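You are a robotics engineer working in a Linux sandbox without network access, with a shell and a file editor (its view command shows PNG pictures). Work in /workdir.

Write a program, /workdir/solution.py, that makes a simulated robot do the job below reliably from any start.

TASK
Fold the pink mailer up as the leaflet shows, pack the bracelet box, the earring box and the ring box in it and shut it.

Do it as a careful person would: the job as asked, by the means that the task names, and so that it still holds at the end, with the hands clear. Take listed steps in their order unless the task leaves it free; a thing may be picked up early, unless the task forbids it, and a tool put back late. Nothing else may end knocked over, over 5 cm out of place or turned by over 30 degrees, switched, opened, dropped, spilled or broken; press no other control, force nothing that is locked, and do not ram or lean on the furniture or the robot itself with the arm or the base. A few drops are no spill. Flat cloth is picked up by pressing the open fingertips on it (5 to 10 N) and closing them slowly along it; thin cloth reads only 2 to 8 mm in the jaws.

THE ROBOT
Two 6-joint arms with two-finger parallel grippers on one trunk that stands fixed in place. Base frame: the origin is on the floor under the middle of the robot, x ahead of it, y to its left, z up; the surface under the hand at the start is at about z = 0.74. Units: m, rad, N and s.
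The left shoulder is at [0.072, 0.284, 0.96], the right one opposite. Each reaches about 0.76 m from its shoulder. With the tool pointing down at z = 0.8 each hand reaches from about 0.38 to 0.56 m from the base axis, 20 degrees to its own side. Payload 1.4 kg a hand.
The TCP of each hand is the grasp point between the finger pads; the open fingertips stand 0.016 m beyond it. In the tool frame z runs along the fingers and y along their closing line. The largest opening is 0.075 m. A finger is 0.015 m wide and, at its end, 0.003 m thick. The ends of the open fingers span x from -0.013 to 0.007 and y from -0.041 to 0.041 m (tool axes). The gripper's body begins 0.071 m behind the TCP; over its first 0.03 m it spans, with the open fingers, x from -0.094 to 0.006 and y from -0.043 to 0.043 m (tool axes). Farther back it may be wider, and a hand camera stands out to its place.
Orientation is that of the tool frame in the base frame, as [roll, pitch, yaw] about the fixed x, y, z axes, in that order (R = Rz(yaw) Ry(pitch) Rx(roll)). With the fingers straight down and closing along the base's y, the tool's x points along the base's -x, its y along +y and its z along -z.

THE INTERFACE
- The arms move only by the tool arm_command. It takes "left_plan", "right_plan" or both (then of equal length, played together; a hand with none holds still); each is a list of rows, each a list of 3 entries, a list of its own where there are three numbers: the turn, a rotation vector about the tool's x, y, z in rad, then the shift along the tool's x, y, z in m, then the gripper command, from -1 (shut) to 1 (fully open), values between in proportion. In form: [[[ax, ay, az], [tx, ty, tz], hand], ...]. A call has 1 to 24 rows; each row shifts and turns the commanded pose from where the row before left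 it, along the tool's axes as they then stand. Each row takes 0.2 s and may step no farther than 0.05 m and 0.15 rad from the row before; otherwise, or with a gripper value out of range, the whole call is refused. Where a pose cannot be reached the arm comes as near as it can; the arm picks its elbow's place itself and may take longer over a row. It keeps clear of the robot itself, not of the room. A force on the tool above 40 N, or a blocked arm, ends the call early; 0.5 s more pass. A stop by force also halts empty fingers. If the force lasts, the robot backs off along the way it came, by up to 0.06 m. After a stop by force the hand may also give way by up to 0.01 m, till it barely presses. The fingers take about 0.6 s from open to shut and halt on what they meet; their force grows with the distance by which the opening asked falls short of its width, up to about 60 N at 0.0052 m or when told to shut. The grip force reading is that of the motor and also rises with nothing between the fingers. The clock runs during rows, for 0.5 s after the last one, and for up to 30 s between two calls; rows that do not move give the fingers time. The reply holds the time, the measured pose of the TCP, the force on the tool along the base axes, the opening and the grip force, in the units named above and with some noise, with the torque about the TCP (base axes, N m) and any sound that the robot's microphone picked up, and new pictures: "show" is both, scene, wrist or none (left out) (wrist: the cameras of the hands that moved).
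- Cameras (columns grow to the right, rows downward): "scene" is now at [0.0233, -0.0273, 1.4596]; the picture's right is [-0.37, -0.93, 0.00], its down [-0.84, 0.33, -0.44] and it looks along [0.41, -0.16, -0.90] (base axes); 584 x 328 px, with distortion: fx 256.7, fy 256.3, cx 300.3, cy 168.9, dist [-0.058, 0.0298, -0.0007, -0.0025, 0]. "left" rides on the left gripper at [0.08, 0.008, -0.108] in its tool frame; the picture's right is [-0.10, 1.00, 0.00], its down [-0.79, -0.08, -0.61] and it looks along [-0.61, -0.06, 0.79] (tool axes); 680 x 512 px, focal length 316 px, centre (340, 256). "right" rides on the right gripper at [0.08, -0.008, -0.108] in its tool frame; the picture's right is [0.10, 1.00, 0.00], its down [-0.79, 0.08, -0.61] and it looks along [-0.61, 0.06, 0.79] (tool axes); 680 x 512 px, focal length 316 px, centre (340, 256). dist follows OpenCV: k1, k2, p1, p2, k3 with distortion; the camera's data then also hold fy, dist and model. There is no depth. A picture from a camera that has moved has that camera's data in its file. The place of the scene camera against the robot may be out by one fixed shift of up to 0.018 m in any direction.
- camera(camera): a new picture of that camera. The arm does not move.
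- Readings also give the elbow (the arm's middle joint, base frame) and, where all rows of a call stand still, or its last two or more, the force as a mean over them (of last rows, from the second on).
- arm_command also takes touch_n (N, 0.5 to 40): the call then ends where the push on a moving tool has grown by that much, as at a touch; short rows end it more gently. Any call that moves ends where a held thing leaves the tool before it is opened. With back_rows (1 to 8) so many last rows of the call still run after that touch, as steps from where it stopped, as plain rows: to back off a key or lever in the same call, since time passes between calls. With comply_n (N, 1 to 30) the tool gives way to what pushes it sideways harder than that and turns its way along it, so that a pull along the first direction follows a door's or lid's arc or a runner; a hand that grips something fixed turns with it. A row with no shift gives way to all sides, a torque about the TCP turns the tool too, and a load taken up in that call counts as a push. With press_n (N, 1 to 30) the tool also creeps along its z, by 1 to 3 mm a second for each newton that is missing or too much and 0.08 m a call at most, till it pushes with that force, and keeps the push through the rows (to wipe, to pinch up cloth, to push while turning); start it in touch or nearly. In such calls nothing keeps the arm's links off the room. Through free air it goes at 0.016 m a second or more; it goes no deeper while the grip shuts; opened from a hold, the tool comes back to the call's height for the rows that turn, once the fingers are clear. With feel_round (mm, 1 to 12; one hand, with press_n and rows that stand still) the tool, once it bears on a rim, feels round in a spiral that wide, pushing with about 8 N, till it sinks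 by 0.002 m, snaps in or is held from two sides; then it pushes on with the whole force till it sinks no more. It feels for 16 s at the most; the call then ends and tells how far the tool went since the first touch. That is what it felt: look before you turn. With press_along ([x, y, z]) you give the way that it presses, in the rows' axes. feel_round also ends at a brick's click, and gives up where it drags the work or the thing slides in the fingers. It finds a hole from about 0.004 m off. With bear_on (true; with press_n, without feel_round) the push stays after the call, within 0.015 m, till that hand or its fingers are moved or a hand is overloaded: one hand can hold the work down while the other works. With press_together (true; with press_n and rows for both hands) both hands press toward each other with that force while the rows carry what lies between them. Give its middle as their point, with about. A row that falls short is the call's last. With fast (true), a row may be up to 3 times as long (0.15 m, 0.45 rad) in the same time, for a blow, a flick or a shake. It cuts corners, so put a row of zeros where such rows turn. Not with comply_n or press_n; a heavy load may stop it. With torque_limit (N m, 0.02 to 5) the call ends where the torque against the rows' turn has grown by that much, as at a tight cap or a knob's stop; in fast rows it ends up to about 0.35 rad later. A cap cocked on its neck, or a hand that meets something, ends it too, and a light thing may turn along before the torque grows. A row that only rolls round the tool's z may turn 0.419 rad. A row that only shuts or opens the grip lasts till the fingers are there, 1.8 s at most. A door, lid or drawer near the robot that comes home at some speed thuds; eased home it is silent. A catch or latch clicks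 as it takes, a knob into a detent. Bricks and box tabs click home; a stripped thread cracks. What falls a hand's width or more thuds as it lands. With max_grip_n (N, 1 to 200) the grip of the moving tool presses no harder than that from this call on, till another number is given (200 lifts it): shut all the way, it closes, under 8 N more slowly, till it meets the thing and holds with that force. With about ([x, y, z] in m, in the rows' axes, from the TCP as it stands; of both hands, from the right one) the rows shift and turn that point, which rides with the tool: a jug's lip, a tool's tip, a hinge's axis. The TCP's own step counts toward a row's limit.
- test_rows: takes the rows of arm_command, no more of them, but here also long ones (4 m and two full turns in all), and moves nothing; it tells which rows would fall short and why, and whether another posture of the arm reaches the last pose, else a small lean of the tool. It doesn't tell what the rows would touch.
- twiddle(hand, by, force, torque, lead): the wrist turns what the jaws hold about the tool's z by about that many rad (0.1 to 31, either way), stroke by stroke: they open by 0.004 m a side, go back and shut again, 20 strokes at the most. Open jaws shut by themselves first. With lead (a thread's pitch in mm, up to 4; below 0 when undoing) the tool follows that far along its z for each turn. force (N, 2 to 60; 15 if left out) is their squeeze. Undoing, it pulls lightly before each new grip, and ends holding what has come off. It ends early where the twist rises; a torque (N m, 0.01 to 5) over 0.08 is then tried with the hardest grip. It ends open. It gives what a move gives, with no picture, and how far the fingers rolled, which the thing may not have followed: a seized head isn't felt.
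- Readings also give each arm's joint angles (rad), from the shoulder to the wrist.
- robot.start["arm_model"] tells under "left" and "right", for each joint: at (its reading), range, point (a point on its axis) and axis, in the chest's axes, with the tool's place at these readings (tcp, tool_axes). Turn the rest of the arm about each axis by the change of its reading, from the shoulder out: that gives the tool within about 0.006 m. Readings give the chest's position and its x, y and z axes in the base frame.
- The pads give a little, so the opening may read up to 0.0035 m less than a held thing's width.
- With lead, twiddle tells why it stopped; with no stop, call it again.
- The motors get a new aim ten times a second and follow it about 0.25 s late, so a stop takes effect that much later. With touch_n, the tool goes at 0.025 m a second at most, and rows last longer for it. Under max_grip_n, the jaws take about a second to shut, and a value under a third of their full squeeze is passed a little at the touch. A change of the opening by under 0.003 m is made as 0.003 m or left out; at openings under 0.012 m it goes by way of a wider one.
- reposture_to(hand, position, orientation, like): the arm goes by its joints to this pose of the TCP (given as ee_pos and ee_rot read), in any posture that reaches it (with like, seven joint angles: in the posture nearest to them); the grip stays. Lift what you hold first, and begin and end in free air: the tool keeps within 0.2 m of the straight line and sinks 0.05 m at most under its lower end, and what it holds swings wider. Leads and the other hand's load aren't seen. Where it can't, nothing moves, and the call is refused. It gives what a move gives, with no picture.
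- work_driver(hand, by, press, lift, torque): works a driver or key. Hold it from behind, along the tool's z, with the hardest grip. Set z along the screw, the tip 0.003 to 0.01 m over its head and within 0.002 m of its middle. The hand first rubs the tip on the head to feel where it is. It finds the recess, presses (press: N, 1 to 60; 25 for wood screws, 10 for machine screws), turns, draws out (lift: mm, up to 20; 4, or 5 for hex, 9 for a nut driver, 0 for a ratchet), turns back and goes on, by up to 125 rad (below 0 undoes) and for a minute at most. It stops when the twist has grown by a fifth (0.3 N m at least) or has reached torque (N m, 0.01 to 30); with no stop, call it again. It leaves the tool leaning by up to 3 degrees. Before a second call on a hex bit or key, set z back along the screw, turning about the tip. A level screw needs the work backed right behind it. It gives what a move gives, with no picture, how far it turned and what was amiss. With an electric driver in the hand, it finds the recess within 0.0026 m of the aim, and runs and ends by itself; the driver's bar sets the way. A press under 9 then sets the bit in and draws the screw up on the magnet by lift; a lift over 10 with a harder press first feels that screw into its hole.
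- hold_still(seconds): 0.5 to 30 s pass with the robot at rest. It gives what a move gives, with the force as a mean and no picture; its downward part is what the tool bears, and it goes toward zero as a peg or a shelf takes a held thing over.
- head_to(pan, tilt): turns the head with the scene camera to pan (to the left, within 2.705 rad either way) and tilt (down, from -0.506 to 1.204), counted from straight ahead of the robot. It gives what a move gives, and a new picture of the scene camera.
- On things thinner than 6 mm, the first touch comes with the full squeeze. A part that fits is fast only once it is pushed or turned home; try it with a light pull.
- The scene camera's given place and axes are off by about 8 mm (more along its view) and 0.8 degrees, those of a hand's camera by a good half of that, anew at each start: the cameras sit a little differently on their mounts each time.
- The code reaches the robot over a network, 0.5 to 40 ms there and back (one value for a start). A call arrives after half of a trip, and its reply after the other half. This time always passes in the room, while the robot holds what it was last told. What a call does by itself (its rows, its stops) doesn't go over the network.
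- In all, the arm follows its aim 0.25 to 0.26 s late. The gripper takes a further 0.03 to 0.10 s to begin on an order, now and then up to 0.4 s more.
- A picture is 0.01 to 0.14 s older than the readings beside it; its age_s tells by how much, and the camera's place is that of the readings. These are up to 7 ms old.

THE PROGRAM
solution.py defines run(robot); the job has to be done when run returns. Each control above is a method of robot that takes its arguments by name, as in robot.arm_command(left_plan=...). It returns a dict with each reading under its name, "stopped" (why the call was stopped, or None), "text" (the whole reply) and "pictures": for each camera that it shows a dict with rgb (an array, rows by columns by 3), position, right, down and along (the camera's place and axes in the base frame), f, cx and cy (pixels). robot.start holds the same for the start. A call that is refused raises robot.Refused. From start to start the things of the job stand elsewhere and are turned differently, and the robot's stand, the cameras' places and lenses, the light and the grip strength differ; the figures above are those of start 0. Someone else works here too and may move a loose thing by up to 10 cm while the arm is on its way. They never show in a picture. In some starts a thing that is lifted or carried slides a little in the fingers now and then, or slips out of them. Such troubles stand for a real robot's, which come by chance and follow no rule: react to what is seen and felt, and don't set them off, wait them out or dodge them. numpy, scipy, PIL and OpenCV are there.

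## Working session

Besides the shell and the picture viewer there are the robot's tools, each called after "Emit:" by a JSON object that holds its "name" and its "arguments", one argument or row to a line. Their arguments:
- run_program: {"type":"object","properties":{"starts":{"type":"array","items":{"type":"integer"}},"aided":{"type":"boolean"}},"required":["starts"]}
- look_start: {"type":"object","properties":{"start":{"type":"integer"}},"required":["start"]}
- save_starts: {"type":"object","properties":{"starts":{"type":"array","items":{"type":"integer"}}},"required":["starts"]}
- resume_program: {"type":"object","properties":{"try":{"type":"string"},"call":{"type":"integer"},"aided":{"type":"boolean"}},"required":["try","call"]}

Start 0 reads:
time_s: 0.0
left_ee_pos: [0.2721, -0.0281, 0.9534]
left_ee_rot: [-3.133, 0.0, 3.138]
left_wrist_force: [-1.5, 0.6, -0.4]
left_torque: [-0.04, -0.01, 0.03]
left_width: 0.0749
left_grip_force: 0.0
left_joint angles: [0.906, 0.572, 0.0, 1.194, 1.37, 1.566, 0.902]
left_elbow: [0.16, 0.1722, 1.182]
right_ee_pos: [0.2555, -0.347, 0.9969]
right_ee_rot: [3.138, 0.002, -3.138]
right_wrist_force: [-0.3, -0.4, -0.6]
right_torque: [0.0, -0.01, -0.03]
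right_width: 0.0749
right_grip_force: 0.0
right_joint angles: [-0.195, -0.106, 0.0, 1.861, 1.388, 1.567, -0.199]
right_elbow: [0.0519, -0.2982, 1.222]
chest position: [0.0, 0.0002, 0.9601]
chest axes: [[1.0, 0.0, 0.0], [0.0, 1.0, 0.0], [0.0, 0.0, 1.0]]
head pan, tilt: [-0.375, 1.115]
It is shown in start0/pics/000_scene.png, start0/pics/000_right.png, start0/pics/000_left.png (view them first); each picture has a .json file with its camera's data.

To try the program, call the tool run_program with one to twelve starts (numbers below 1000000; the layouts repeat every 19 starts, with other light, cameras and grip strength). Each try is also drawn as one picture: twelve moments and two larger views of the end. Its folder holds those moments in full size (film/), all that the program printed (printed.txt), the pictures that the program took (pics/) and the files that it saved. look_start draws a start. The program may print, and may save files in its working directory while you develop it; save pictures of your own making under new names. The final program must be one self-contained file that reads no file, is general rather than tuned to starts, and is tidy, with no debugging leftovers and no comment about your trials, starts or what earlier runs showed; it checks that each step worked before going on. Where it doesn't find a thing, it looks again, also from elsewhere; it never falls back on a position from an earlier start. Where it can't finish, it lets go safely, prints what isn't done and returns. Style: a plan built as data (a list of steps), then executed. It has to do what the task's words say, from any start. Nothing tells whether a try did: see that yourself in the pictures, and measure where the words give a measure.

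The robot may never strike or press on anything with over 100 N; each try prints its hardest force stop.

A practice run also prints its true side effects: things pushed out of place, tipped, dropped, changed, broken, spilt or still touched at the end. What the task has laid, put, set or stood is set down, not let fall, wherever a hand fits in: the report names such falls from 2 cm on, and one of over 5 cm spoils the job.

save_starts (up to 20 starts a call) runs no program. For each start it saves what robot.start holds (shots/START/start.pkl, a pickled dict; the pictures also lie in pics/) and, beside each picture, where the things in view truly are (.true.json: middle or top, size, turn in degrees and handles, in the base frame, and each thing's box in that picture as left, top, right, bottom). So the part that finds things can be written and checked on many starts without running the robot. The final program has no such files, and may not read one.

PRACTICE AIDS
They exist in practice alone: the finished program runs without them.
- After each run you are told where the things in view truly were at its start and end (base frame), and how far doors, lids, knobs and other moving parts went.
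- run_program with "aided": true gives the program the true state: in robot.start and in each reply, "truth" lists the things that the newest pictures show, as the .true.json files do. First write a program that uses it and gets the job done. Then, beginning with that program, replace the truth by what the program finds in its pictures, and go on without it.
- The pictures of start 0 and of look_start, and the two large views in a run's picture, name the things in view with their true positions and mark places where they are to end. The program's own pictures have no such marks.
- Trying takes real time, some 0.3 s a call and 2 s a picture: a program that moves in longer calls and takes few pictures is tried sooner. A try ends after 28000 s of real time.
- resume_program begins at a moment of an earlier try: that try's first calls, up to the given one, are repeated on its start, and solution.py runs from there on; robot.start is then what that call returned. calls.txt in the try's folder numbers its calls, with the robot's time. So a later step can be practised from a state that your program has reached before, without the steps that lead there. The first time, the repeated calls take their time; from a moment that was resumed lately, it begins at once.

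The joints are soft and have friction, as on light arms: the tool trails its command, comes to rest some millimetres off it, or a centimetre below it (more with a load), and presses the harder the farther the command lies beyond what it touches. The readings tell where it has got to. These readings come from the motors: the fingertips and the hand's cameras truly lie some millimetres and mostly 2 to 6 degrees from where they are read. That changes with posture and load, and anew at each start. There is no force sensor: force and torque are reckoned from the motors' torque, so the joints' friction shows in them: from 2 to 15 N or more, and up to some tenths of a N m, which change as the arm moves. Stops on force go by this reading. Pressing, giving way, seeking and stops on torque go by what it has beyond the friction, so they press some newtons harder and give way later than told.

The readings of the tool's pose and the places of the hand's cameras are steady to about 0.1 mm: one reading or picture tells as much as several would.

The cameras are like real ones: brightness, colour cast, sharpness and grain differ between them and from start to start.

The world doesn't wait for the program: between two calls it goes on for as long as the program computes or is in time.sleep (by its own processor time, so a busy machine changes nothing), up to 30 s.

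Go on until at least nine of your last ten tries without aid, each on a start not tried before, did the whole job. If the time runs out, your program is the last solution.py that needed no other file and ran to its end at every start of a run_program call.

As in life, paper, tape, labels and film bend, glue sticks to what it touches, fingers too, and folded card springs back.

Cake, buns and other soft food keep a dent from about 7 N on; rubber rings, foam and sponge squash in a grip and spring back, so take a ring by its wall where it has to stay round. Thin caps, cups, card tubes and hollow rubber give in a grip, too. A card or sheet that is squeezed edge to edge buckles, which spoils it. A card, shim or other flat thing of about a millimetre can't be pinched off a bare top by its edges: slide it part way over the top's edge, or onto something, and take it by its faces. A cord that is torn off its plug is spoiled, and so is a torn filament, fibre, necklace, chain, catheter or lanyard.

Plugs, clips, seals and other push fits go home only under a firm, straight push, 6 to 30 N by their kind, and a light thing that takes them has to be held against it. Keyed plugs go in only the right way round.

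```bash
cd /workdir; ls -laR . | head -100; cat start0/pics/*.json; nproc; free -g; python3 -V; pip list 2>/dev/null
```

```text
.:
total 16
drwxr-xr-x  4 agent agent 4096 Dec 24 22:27 .
drwxr-xr-x 22 root  root  4096 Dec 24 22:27 ..
drwxr-xr-x  2 agent agent 4096 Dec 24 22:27 pics
drwxr-xr-x  3 agent agent 4096 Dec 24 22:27 start0

./pics:
total 8
drwxr-xr-x 2 agent agent 4096 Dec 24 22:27 .
drwxr-xr-x 4 agent agent 4096 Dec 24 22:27 ..

./start0:
total 12
drwxr-xr-x 3 agent agent 4096 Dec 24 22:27 .
drwxr-xr-x 4 agent agent 4096 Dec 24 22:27 ..
drwxr-xr-x 2 agent agent 4096 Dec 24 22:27 pics

./start0/pics:
total 1220
drwxr-xr-x 2 agent agent   4096 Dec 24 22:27 .
drwxr-xr-x 3 agent agent   4096 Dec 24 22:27 ..
-rw-r--r-- 1 agent agent    195 Jan  1  1970 000_left.json
-rw-r--r-- 1 agent agent 455709 Jan  1  1970 000_left.png
-rw-r--r-- 1 agent agent    197 Jan  1  1970 000_right.json
-rw-r--r-- 1 agent agent 450820 Jan  1  1970 000_right.png
-rw-r--r-- 1 agent agent    279 Jan  1  1970 000_scene.json
-rw-r--r-- 1 agent agent 313023 Jan  1  1970 000_scene.png
{"position": [0.1927, -0.0191, 1.0616], "right": [0.1, 0.995, -0.0085], "down": [0.7867, -0.0738, 0.613], "along": [0.6092, -0.068, -0.7901], "f": 315.9, "cx": 340.0, "cy": 256.0, "age_s": 0.019}{"position": [0.175, -0.3552, 1.1039], "right": [-0.1014, 0.9948, 0.0024], "down": [0.7853, 0.0786, 0.614], "along": [0.6107, 0.0642, -0.7892], "f": 315.9, "cx": 340.0, "cy": 256.0, "age_s": 0.022}{"position": [0.0233, -0.0273, 1.4596], "right": [-0.3657, -0.9307, 0.0], "down": [-0.8362, 0.3286, -0.4392], "along": [0.4087, -0.1606, -0.8984], "f": 256.7, "cx": 300.3, "cy": 168.9, "fy": 256.3, "dist": [-0.058, 0.0298, -0.0007, -0.0025, 0], "model": "radial", "age_s": 0.027}2
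               total        used        free      shared  buff/cache   available
Mem:               3           0           3           0           0           3
Swap:              0           0           0
Python 3.13.15
```

View /workdir/start0/pics/000_scene.png

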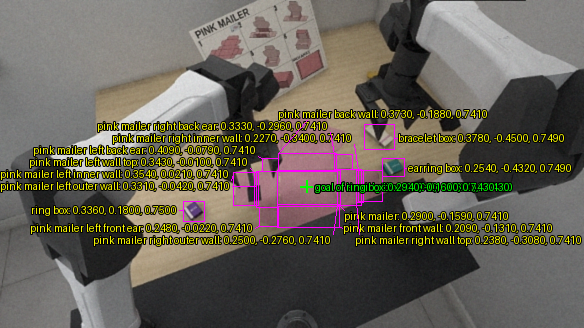

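View /workdir/start0/pics/000_right.png

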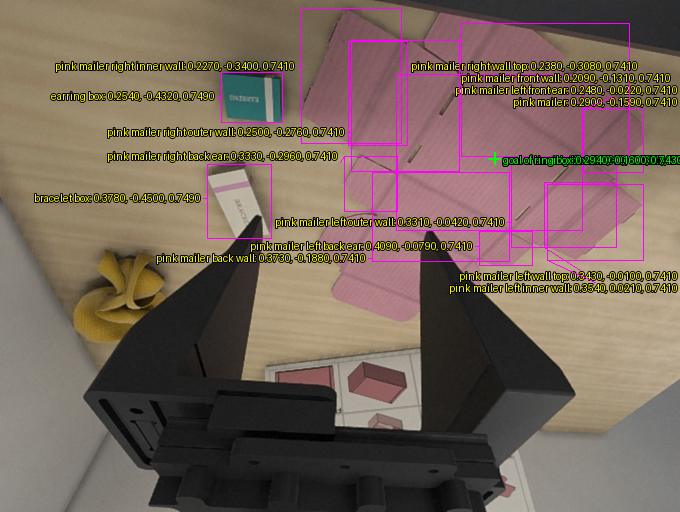

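View /workdir/start0/pics/000_left.png

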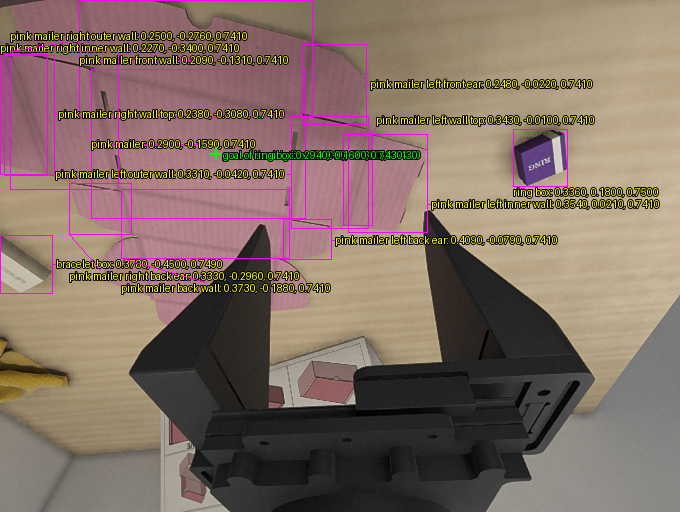

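Emit:
{"name": "save_starts", "arguments": {
  "starts": [0,1,2,3,4,5,6,7,8,9,10,11,12,13,14,15,16,17,18]
}}

```text
shots/0: start.pkl, pics/000_scene.true.json, pics/000_right.true.json, pics/000_left.true.json
shots/1: start.pkl, pics/000_scene.true.json, pics/000_right.true.json, pics/000_left.true.json
shots/2: start.pkl, pics/000_scene.true.json, pics/000_right.true.json, pics/000_left.true.json
shots/3: start.pkl, pics/000_scene.true.json, pics/000_right.true.json, pics/000_left.true.json
shots/4: start.pkl, pics/000_scene.true.json, pics/000_right.true.json, pics/000_left.true.json
shots/5: start.pkl, pics/000_scene.true.json, pics/000_right.true.json, pics/000_left.true.json
shots/6: start.pkl, pics/000_scene.true.json, pics/000_right.true.json, pics/000_left.true.json
shots/7: start.pkl, pics/000_scene.true.json, pics/000_right.true.json, pics/000_left.true.json
shots/8: start.pkl, pics/000_scene.true.json, pics/000_right.true.json, pics/000_left.true.json
shots/9: start.pkl, pics/000_scene.true.json, pics/000_right.true.json, pics/000_left.true.json
shots/10: start.pkl, pics/000_scene.true.json, pics/000_right.true.json, pics/000_left.true.json
shots/11: start.pkl, pics/000_scene.true.json, pics/000_right.true.json, pics/000_left.true.json
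shots/12: start.pkl, pics/000_scene.true.json, pics/000_right.true.json, pics/000_left.true.json
shots/13: start.pkl, pics/000_scene.true.json, pics/000_right.true.json, pics/000_left.true.json
shots/14: start.pkl, pics/000_scene.true.json, pics/000_right.true.json, pics/000_left.true.json
shots/15: start.pkl, pics/000_scene.true.json, pics/000_right.true.json, pics/000_left.true.json
shots/16: start.pkl, pics/000_scene.true.json, pics/000_right.true.json, pics/000_left.true.json
shots/17: start.pkl, pics/000_scene.true.json, pics/000_right.true.json, pics/000_left.true.json
shots/18: start.pkl, pics/000_scene.true.json, pics/000_right.true.json, pics/000_left.true.json
```

```bash
cd /workdir; ls -R shots | head -40; cat shots/0/pics/*scene*.true.json; python3 -c "
import pickle
d=pickle.load(open('shots/0/start.pkl','rb'))
for k,v in d.items():
    if k!='pictures': print(k,':',v)
for k,v in d['pictures'].items(): print(k,{a:b for a,b in v.items() if a!='rgb'})
"; python3 -c "
import numpy,scipy,cv2,PIL;print(numpy.__version__,scipy.__version__,cv2.__version__,PIL.__version__)"; python3 -c "import mujoco" ; python3 -c "import matplotlib"; which gcc g++ cc
```

```text
shots:
0
1
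10
11
12
13
14
15
16
17
18
2
3
4
5
6
7
8
9

shots/0:
pics
start.pkl

shots/0/pics:
000_left.json
000_left.png
000_left.true.json
000_right.json
000_right.png
000_right.true.json
000_scene.json
000_scene.png
000_scene.true.json

shots/1:
pics
start.pkl

{"time_s": 0.0, "things": [{"name": "pink mailer", "centre": [0.29, -0.159, 0.741], "size": [0.186, 0.113, 0.003], "yaw": -109.0, "tilt": 0, "foot_top_z": [0.74, 0.743], "box": [277, 170, 340, 206]}, {"name": "bracelet box", "centre": [0.378, -0.45, 0.749], "size": [0.09, 0.045, 0.018], "yaw": 19.0, "tilt": 0, "foot_top_z": [0.74, 0.758], "box": [364, 124, 394, 149]}, {"name": "pink mailer inside", "top": [0.294, -0.16, 0.743], "size": [0.142, 0.086], "yaw": -109.0}, {"name": "earring box", "centre": [0.254, -0.432, 0.749], "size": [0.055, 0.04, 0.018], "yaw": -87.0, "tilt": 0, "foot_top_z": [0.74, 0.758], "box": [382, 158, 404, 176]}, {"name": "ring box", "centre": [0.336, 0.18, 0.75], "size": [0.04, 0.04, 0.02], "yaw": -69.0, "tilt": 0, "foot_top_z": [0.74, 0.76], "box": [183, 201, 204, 221]}, {"name": "pink mailer left front ear", "centre": [0.248, -0.022, 0.741], "handles": [[0.258, -0.005, 0.741]], "moves": "turns", "axis": [0.94, -0.33, 0.0], "pivot": [0.237, -0.045, 0.741], "now": -0.0, "shut_open": [90.0, 0.0], "box": [259, 207, 278, 226]}, {"name": "pink mailer left outer wall", "centre": [0.331, -0.042, 0.741], "moves": "turns", "axis": [0.94, -0.33, 0.0], "pivot": [0.321, -0.071, 0.741], "now": -0.0, "shut_open": [90.0, 0.0], "box": [256, 171, 277, 207]}, {"name": "pink mailer left wall top", "centre": [0.343, -0.01, 0.741], "moves": "turns", "axis": [0.94, -0.33, 0.0], "pivot": [0.341, -0.014, 0.741], "now": 0.0, "shut_open": [90.0, 0.0], "box": [254, 172, 258, 205]}, {"name": "pink mailer left inner wall", "centre":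 [0.354, 0.021, 0.741], "handles": [[0.361, 0.042, 0.741]], "moves": "turns", "axis": [0.94, -0.33, 0.0], "pivot": [0.344, -0.007, 0.741], "now": 0.0, "shut_open": [90.0, 0.0], "box": [233, 172, 256, 205]}, {"name": "pink mailer front wall", "centre": [0.209, -0.131, 0.741], "moves": "turns", "axis": [0.33, 0.94, 0.0], "pivot": [0.237, -0.14, 0.741], "now": 0.0, "shut_open": [90.0, 0.0], "box": [277, 204, 339, 227]}, {"name": "pink mailer left back ear", "centre": [0.409, -0.079, 0.741], "handles": [[0.412, -0.059, 0.741]], "moves": "turns", "axis": [0.94, -0.33, 0.0], "pivot": [0.403, -0.103, 0.741], "now": 0.0, "shut_open": [90.0, 0.0], "box": [262, 158, 278, 171]}, {"name": "pink mailer right inner wall", "centre": [0.227, -0.34, 0.741], "handles": [[0.22, -0.361, 0.741]], "moves": "turns", "axis": [-0.94, 0.33, 0.0], "pivot": [0.237, -0.311, 0.741], "now": 0.0, "shut_open": [90.0, 0.0], "box": [358, 170, 382, 201]}, {"name": "pink mailer right wall top", "centre": [0.238, -0.308, 0.741], "moves": "turns", "axis": [-0.94, 0.33, 0.0], "pivot": [0.24, -0.305, 0.741], "now": 0.0, "shut_open": [90.0, 0.0], "box": [356, 170, 363, 202]}, {"name": "pink mailer right outer wall", "centre": [0.25, -0.276, 0.741], "moves": "turns", "axis": [-0.94, 0.33, 0.0], "pivot": [0.26, -0.247, 0.741], "now": -0.0, "shut_open": [90.0, 0.0], "box": [337, 169, 361, 205]}, {"name": "pink mailer right back ear", "centre": [0.333, -0.296, 0.741], "handles": [[0.323, -0.313, 0.741]], "moves": "turns", "axis": [-0.94, 0.33, 0.0], "pivot": [0.344, -0.273, 0.741], "now": 0.0, "shut_open": [90.0, 0.0], "box": [334, 154, 352, 169]}, {"name": "pink mailer back wall", "centre": [0.373, -0.188, 0.741], "moves": "turns", "axis": [-0.33, -0.94, 0.0], "pivot": [0.344, -0.178, 0.741], "now": -0.0, "shut_open":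 [90.0, 0.0], "box": [278, 153, 336, 171]}]}stopped : None
text : time_s: 0.0
left_ee_pos: [0.2721, -0.0281, 0.9534]
left_ee_rot: [-3.133, 0.0, 3.138]
left_wrist_force: [-1.5, 0.6, -0.4]
left_torque: [-0.04, -0.01, 0.03]
left_width: 0.0749
left_grip_force: 0.0
left_joint angles: [0.906, 0.572, 0.0, 1.194, 1.37, 1.566, 0.902]
left_elbow: [0.16, 0.1722, 1.182]
right_ee_pos: [0.2555, -0.347, 0.9969]
right_ee_rot: [3.138, 0.002, -3.138]
right_wrist_force: [-0.3, -0.4, -0.6]
right_torque: [0.0, -0.01, -0.03]
right_width: 0.0749
right_grip_force: 0.0
right_joint angles: [-0.195, -0.106, 0.0, 1.861, 1.388, 1.567, -0.199]
right_elbow: [0.0519, -0.2982, 1.222]
chest position: [0.0, 0.0002, 0.9601]
chest axes: [[1.0, 0.0, 0.0], [0.0, 1.0, 0.0], [0.0, 0.0, 1.0]]
head pan, tilt: [-0.375, 1.115]
time_s : 0.0
left_ee_pos : [0.2721, -0.0281, 0.9534]
left_ee_rot : [-3.133, 0.0, 3.138]
left_wrist_force : [-1.5, 0.6, -0.4]
left_torque : [-0.04, -0.01, 0.03]
left_width : 0.0749
left_grip_force : 0.0
left_joint angles : [0.906, 0.572, 0.0, 1.194, 1.37, 1.566, 0.902]
left_elbow : [0.16, 0.1722, 1.182]
right_ee_pos : [0.2555, -0.347, 0.9969]
right_ee_rot : [3.138, 0.002, -3.138]
right_wrist_force : [-0.3, -0.4, -0.6]
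right_torque : [0.0, -0.01, -0.03]
right_width : 0.0749
right_grip_force : 0.0
right_joint angles : [-0.195, -0.106, 0.0, 1.861, 1.388, 1.567, -0.199]
right_elbow : [0.0519, -0.2982, 1.222]
chest position : [0.0, 0.0002, 0.9601]
chest axes : [[1.0, 0.0, 0.0], [0.0, 1.0, 0.0], [0.0, 0.0, 1.0]]
head pan, tilt : [-0.375, 1.115]
arm_model : {'left': {'at': [0.90635, 0.57177, 0.0, 1.19311, 1.37026, 1.56608, 0.90286], 'range': [[-2.58309, 3.01942], [-1.53589, 2.05949], [0.0, 0.0], [0.03491, 3.05433], [-1.53589, 1.53589], [0.03491, 3.10669], [-2.05949, 2.05949]], 'point': [[0.06, 0.3, -0.0409], [0.0723, 0.2842, 0.0], [0.0723, 0.2842, 0.0], [0.1604, 0.1718, 0.222], [0.3158, -0.0266, 0.2337], [0.3405, -0.058, 0.1599], [0.3161, -0.0272, 0.1244]], 'axis': [[0.0, 0.0, -1.0], [0.7872, 0.6166, 0.0], [0.0, 0.0, 0.0], [0.7872, 0.6166, 0.0], [0.7872, 0.6166, 0.0], [0.6166, -0.7872, 0.0066], [-0.0004, 0.0081, 1.0]], 'slides': [False, False, False, False, False, False, False], 'tcp': [0.2722, -0.0281, -0.0067], 'tool_axes': [[-1.0, 0.0035, -0.0004], [0.0035, 1.0, -0.0081], [0.0004, -0.0081, -1.0]]}, 'right': {'at': [-0.19565, -0.10716, 0.0, 1.85982, 1.38719, 1.56713, -0.19879], 'range': [[-2.58309, 3.01942], [-1.53589, 2.05949], [0.0, 0.0], [0.03491, 3.05433], [-1.53589, 1.53589], [0.03491, 3.10669], [-2.05949, 2.05949]], 'point': [[0.06, -0.3, -0.0409], [0.0796, -0.3039, 0.0], [0.0796, -0.3039, 0.0], [0.0519, -0.2984, 0.2625], [0.2989, -0.3473, 0.2772], [0.3378, -0.3551, 0.2033], [0.2992, -0.3473, 0.1679]], 'axis': [[0.0, 0.0, 1.0], [0.1944, 0.9809, 0.0], [0.0, 0.0, 0.0], [0.1944, 0.9809, 0.0], [0.1944, 0.9809, 0.0], [-0.9809, 0.1944, -0.0018], [0.0025, 0.0033, -1.0]], 'slides': [False, False, False, False, False, False, False], 'tcp': [0.2555, -0.347, 0.0368], 'tool_axes': [[-1.0, -0.0031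, -0.0025], [-0.0031, 1.0, 0.0033], [0.0025, 0.0033, -1.0]]}}
scene {'position': array([ 0.0233, -0.0273,  1.4596]), 'right': array([-0.3657, -0.9307,  0.    ]), 'down': array([-0.8362,  0.3286, -0.4392]), 'along': array([ 0.4087, -0.1606, -0.8984]), 'f': 256.7, 'cx': 300.3, 'cy': 168.9, 'fy': 256.3, 'dist': array([-0.058 ,  0.0298, -0.0007, -0.0025,  0.    ]), 'model': 'radial', 'age_s': 0.027}
right {'position': array([ 0.175 , -0.3552,  1.1039]), 'right': array([-0.1014,  0.9948,  0.0024]), 'down': array([0.7853, 0.0786, 0.614 ]), 'along': array([ 0.6107,  0.0642, -0.7892]), 'f': 315.9, 'cx': 340.0, 'cy': 256.0, 'age_s': 0.022}
left {'position': array([ 0.1927, -0.0191,  1.0616]), 'right': array([ 0.1   ,  0.995 , -0.0085]), 'down': array([ 0.7867, -0.0738,  0.613 ]), 'along': array([ 0.6092, -0.068 , -0.7901]), 'f': 315.9, 'cx': 340.0, 'cy': 256.0, 'age_s': 0.019}
2.3.5 1.16.1 4.12.0 12.3.0Traceback (most recent call last):
  File "<string>", line 1, in <module>
    import matplotlib
ModuleNotFoundError: No module named 'matplotlib'
which: no gcc in (/usr/local/sbin:/usr/local/bin:/usr/sbin:/usr/bin:/sbin:/bin)
which: no g++ in (/usr/local/sbin:/usr/local/bin:/usr/sbin:/usr/bin:/sbin:/bin)
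which: no cc in (/usr/local/sbin:/usr/local/bin:/usr/sbin:/usr/bin:/sbin:/bin)
```

```bash
cd /workdir; python3 - <<'E'
from PIL import Image
W,H=584,328
for k in range(2):
    im=Image.new('RGB',(W*3,H*4))
    for i in range(10):
        s=k*10+i
        if s>18: break
        im.paste(Image.open(f'shots/{s}/pics/000_scene.png'),((i%3)*W,(i//3)*H))
    im.save(f'/tmp/scenes{k}.png')
E
python3 - <<'E'
import json
for s in range(19):
    d={}
    for c in ['scene','left','right']:
        for t in json.load(open(f'/workdir/shots/{s}/pics/000_{c}.true.json'))['things']:
            d[t['name']]=t
    print(s)
    for n,t in d.items():
        if 'size' in t: print('   ',n,t.get('centre',t.get('top')),t['size'],t['yaw'])
E
```

```text
0
    pink mailer [0.29, -0.159, 0.741] [0.186, 0.113, 0.003] -109.0
    bracelet box [0.378, -0.45, 0.749] [0.09, 0.045, 0.018] 19.0
    pink mailer inside [0.294, -0.16, 0.743] [0.142, 0.086] -109.0
    earring box [0.254, -0.432, 0.749] [0.055, 0.04, 0.018] -87.0
    ring box [0.336, 0.18, 0.75] [0.04, 0.04, 0.02] -69.0
1
    pink mailer [0.341, -0.065, 0.741] [0.186, 0.113, 0.003] -111.0
    bracelet box [0.416, -0.369, 0.749] [0.09, 0.045, 0.018] -91.0
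    pink mailer inside [0.345, -0.066, 0.743] [0.142, 0.086] -111.0
    earring box [0.335, -0.333, 0.749] [0.055, 0.04, 0.018] -118.0
    ring box [0.391, 0.274, 0.75] [0.04, 0.04, 0.02] -70.0
2
    pink mailer [0.464, 0.028, 0.741] [0.186, 0.113, 0.003] -63.0
    bracelet box [0.521, -0.294, 0.749] [0.09, 0.045, 0.018] 113.0
    pink mailer inside [0.467, 0.03, 0.743] [0.142, 0.086] -63.0
    earring box [0.384, -0.232, 0.749] [0.055, 0.04, 0.018] -103.0
    ring box [0.468, 0.364, 0.75] [0.04, 0.04, 0.02] -105.0
3
    pink mailer [0.363, -0.055, 0.741] [0.186, 0.113, 0.003] -67.0
    bracelet box [0.516, -0.304, 0.749] [0.09, 0.045, 0.018] 65.0
    pink mailer inside [0.366, -0.053, 0.743] [0.142, 0.086] -67.0
    earring box [0.393, -0.338, 0.749] [0.055, 0.04, 0.018] -114.0
    ring box [0.468, 0.261, 0.75] [0.04, 0.04, 0.02] -91.0
4
    pink mailer [0.443, -0.067, 0.741] [0.186, 0.113, 0.003] -105.0
    bracelet box [0.508, -0.348, 0.749] [0.09, 0.045, 0.018] 109.0
    pink mailer inside [0.447, -0.068, 0.743] [0.142, 0.086] -105.0
    earring box [0.366, -0.33, 0.749] [0.055, 0.04, 0.018] -84.0
    ring box [0.452, 0.31, 0.75] [0.04, 0.04, 0.02] -118.0
5
    pink mailer [0.308, -0.196, 0.741] [0.186, 0.113, 0.003] -74.0
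    bracelet box [0.381, -0.471, 0.749] [0.09, 0.045, 0.018] 53.0
    pink mailer inside [0.312, -0.195, 0.743] [0.142, 0.086] -74.0
    earring box [0.257, -0.435, 0.749] [0.055, 0.04, 0.018] -73.0
    ring box [0.346, 0.205, 0.75] [0.04, 0.04, 0.02] -99.0
6
    pink mailer [0.369, -0.006, 0.741] [0.186, 0.113, 0.003] -73.0
    bracelet box [0.476, -0.264, 0.749] [0.09, 0.045, 0.018] -158.0
    pink mailer inside [0.372, -0.005, 0.743] [0.142, 0.086] -73.0
    earring box [0.371, -0.292, 0.749] [0.055, 0.04, 0.018] -89.0
    ring box [0.453, 0.357, 0.75] [0.04, 0.04, 0.02] -104.0
7
    pink mailer [0.356, 0.071, 0.741] [0.186, 0.113, 0.003] -107.0
    bracelet box [0.373, -0.239, 0.749] [0.09, 0.045, 0.018] -77.0
    pink mailer inside [0.359, 0.07, 0.743] [0.142, 0.086] -107.0
    earring box [0.296, -0.241, 0.749] [0.055, 0.04, 0.018] -101.0
    ring box [0.343, 0.393, 0.75] [0.04, 0.04, 0.02] -93.0
8
    pink mailer [0.277, -0.049, 0.741] [0.186, 0.113, 0.003] -100.0
    bracelet box [0.416, -0.325, 0.749] [0.09, 0.045, 0.018] 22.0
    pink mailer inside [0.281, -0.05, 0.743] [0.142, 0.086] -100.0
    earring box [0.28, -0.322, 0.749] [0.055, 0.04, 0.018] -85.0
    ring box [0.341, 0.293, 0.75] [0.04, 0.04, 0.02] -80.0
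9
    pink mailer [0.367, 0.022, 0.741] [0.186, 0.113, 0.003] -59.0
    bracelet box [0.43, -0.265, 0.749] [0.09, 0.045, 0.018] -113.0
    pink mailer inside [0.37, 0.024, 0.743] [0.142, 0.086] -59.0
    earring box [0.299, -0.292, 0.749] [0.055, 0.04, 0.018] -76.0
    ring box [0.409, 0.324, 0.75] [0.04, 0.04, 0.02] -74.0
10
    pink mailer [0.395, -0.13, 0.741] [0.186, 0.113, 0.003] -68.0
    bracelet box [0.472, -0.428, 0.749] [0.09, 0.045, 0.018] -79.0
    pink mailer inside [0.399, -0.129, 0.743] [0.142, 0.086] -68.0
    earring box [0.329, -0.388, 0.749] [0.055, 0.04, 0.018] -93.0
    ring box [0.381, 0.245, 0.75] [0.04, 0.04, 0.02] -109.0
11
    pink mailer [0.45, 0.103, 0.741] [0.186, 0.113, 0.003] -93.0
    bracelet box [0.471, -0.278, 0.749] [0.09, 0.045, 0.018] 41.0
    pink mailer inside [0.454, 0.103, 0.743] [0.142, 0.086] -93.0
    earring box [0.374, -0.245, 0.749] [0.055, 0.04, 0.018] -113.0
    ring box [0.45, 0.364, 0.75] [0.04, 0.04, 0.02] -84.0
12
    pink mailer [0.42, -0.023, 0.741] [0.186, 0.113, 0.003] -75.0
    bracelet box [0.478, -0.339, 0.749] [0.09, 0.045, 0.018] -152.0
    pink mailer inside [0.424, -0.022, 0.743] [0.142, 0.086] -75.0
    earring box [0.365, -0.321, 0.749] [0.055, 0.04, 0.018] -114.0
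    ring box [0.447, 0.278, 0.75] [0.04, 0.04, 0.02] -86.0
13
    pink mailer [0.421, 0.005, 0.741] [0.186, 0.113, 0.003] -97.0
    bracelet box [0.419, -0.299, 0.749] [0.09, 0.045, 0.018] 132.0
    pink mailer inside [0.425, 0.005, 0.743] [0.142, 0.086] -97.0
    earring box [0.318, -0.262, 0.749] [0.055, 0.04, 0.018] -94.0
    ring box [0.395, 0.36, 0.75] [0.04, 0.04, 0.02] -80.0
14
    pink mailer [0.262, -0.155, 0.741] [0.186, 0.113, 0.003] -84.0
    bracelet box [0.371, -0.434, 0.749] [0.09, 0.045, 0.018] -117.0
    pink mailer inside [0.266, -0.154, 0.743] [0.142, 0.086] -84.0
    earring box [0.283, -0.439, 0.749] [0.055, 0.04, 0.018] -79.0
    ring box [0.369, 0.206, 0.75] [0.04, 0.04, 0.02] -74.0
15
    pink mailer [0.319, 0.062, 0.741] [0.186, 0.113, 0.003] -74.0
    bracelet box [0.452, -0.194, 0.749] [0.09, 0.045, 0.018] 165.0
    pink mailer inside [0.323, 0.063, 0.743] [0.142, 0.086] -74.0
    earring box [0.325, -0.237, 0.749] [0.055, 0.04, 0.018] -100.0
    ring box [0.396, 0.394, 0.75] [0.04, 0.04, 0.02] -91.0
16
    pink mailer [0.258, -0.134, 0.741] [0.186, 0.113, 0.003] -76.0
    bracelet box [0.372, -0.459, 0.749] [0.09, 0.045, 0.018] -59.0
    pink mailer inside [0.262, -0.133, 0.743] [0.142, 0.086] -76.0
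    earring box [0.288, -0.442, 0.749] [0.055, 0.04, 0.018] -82.0
    ring box [0.331, 0.2, 0.75] [0.04, 0.04, 0.02] -93.0
17
    pink mailer [0.325, 0.025, 0.741] [0.186, 0.113, 0.003] -125.0
    bracelet box [0.382, -0.281, 0.749] [0.09, 0.045, 0.018] -103.0
    pink mailer inside [0.328, 0.022, 0.743] [0.142, 0.086] -125.0
    earring box [0.256, -0.302, 0.749] [0.055, 0.04, 0.018] -55.0
    ring box [0.347, 0.302, 0.75] [0.04, 0.04, 0.02] -71.0
18
    pink mailer [0.38, -0.184, 0.741] [0.186, 0.113, 0.003] -123.0
    bracelet box [0.513, -0.459, 0.749] [0.09, 0.045, 0.018] -175.0
    pink mailer inside [0.384, -0.186, 0.743] [0.142, 0.086] -123.0
    earring box [0.368, -0.421, 0.749] [0.055, 0.04, 0.018] -77.0
    ring box [0.467, 0.189, 0.75] [0.04, 0.04, 0.02] -67.0
```

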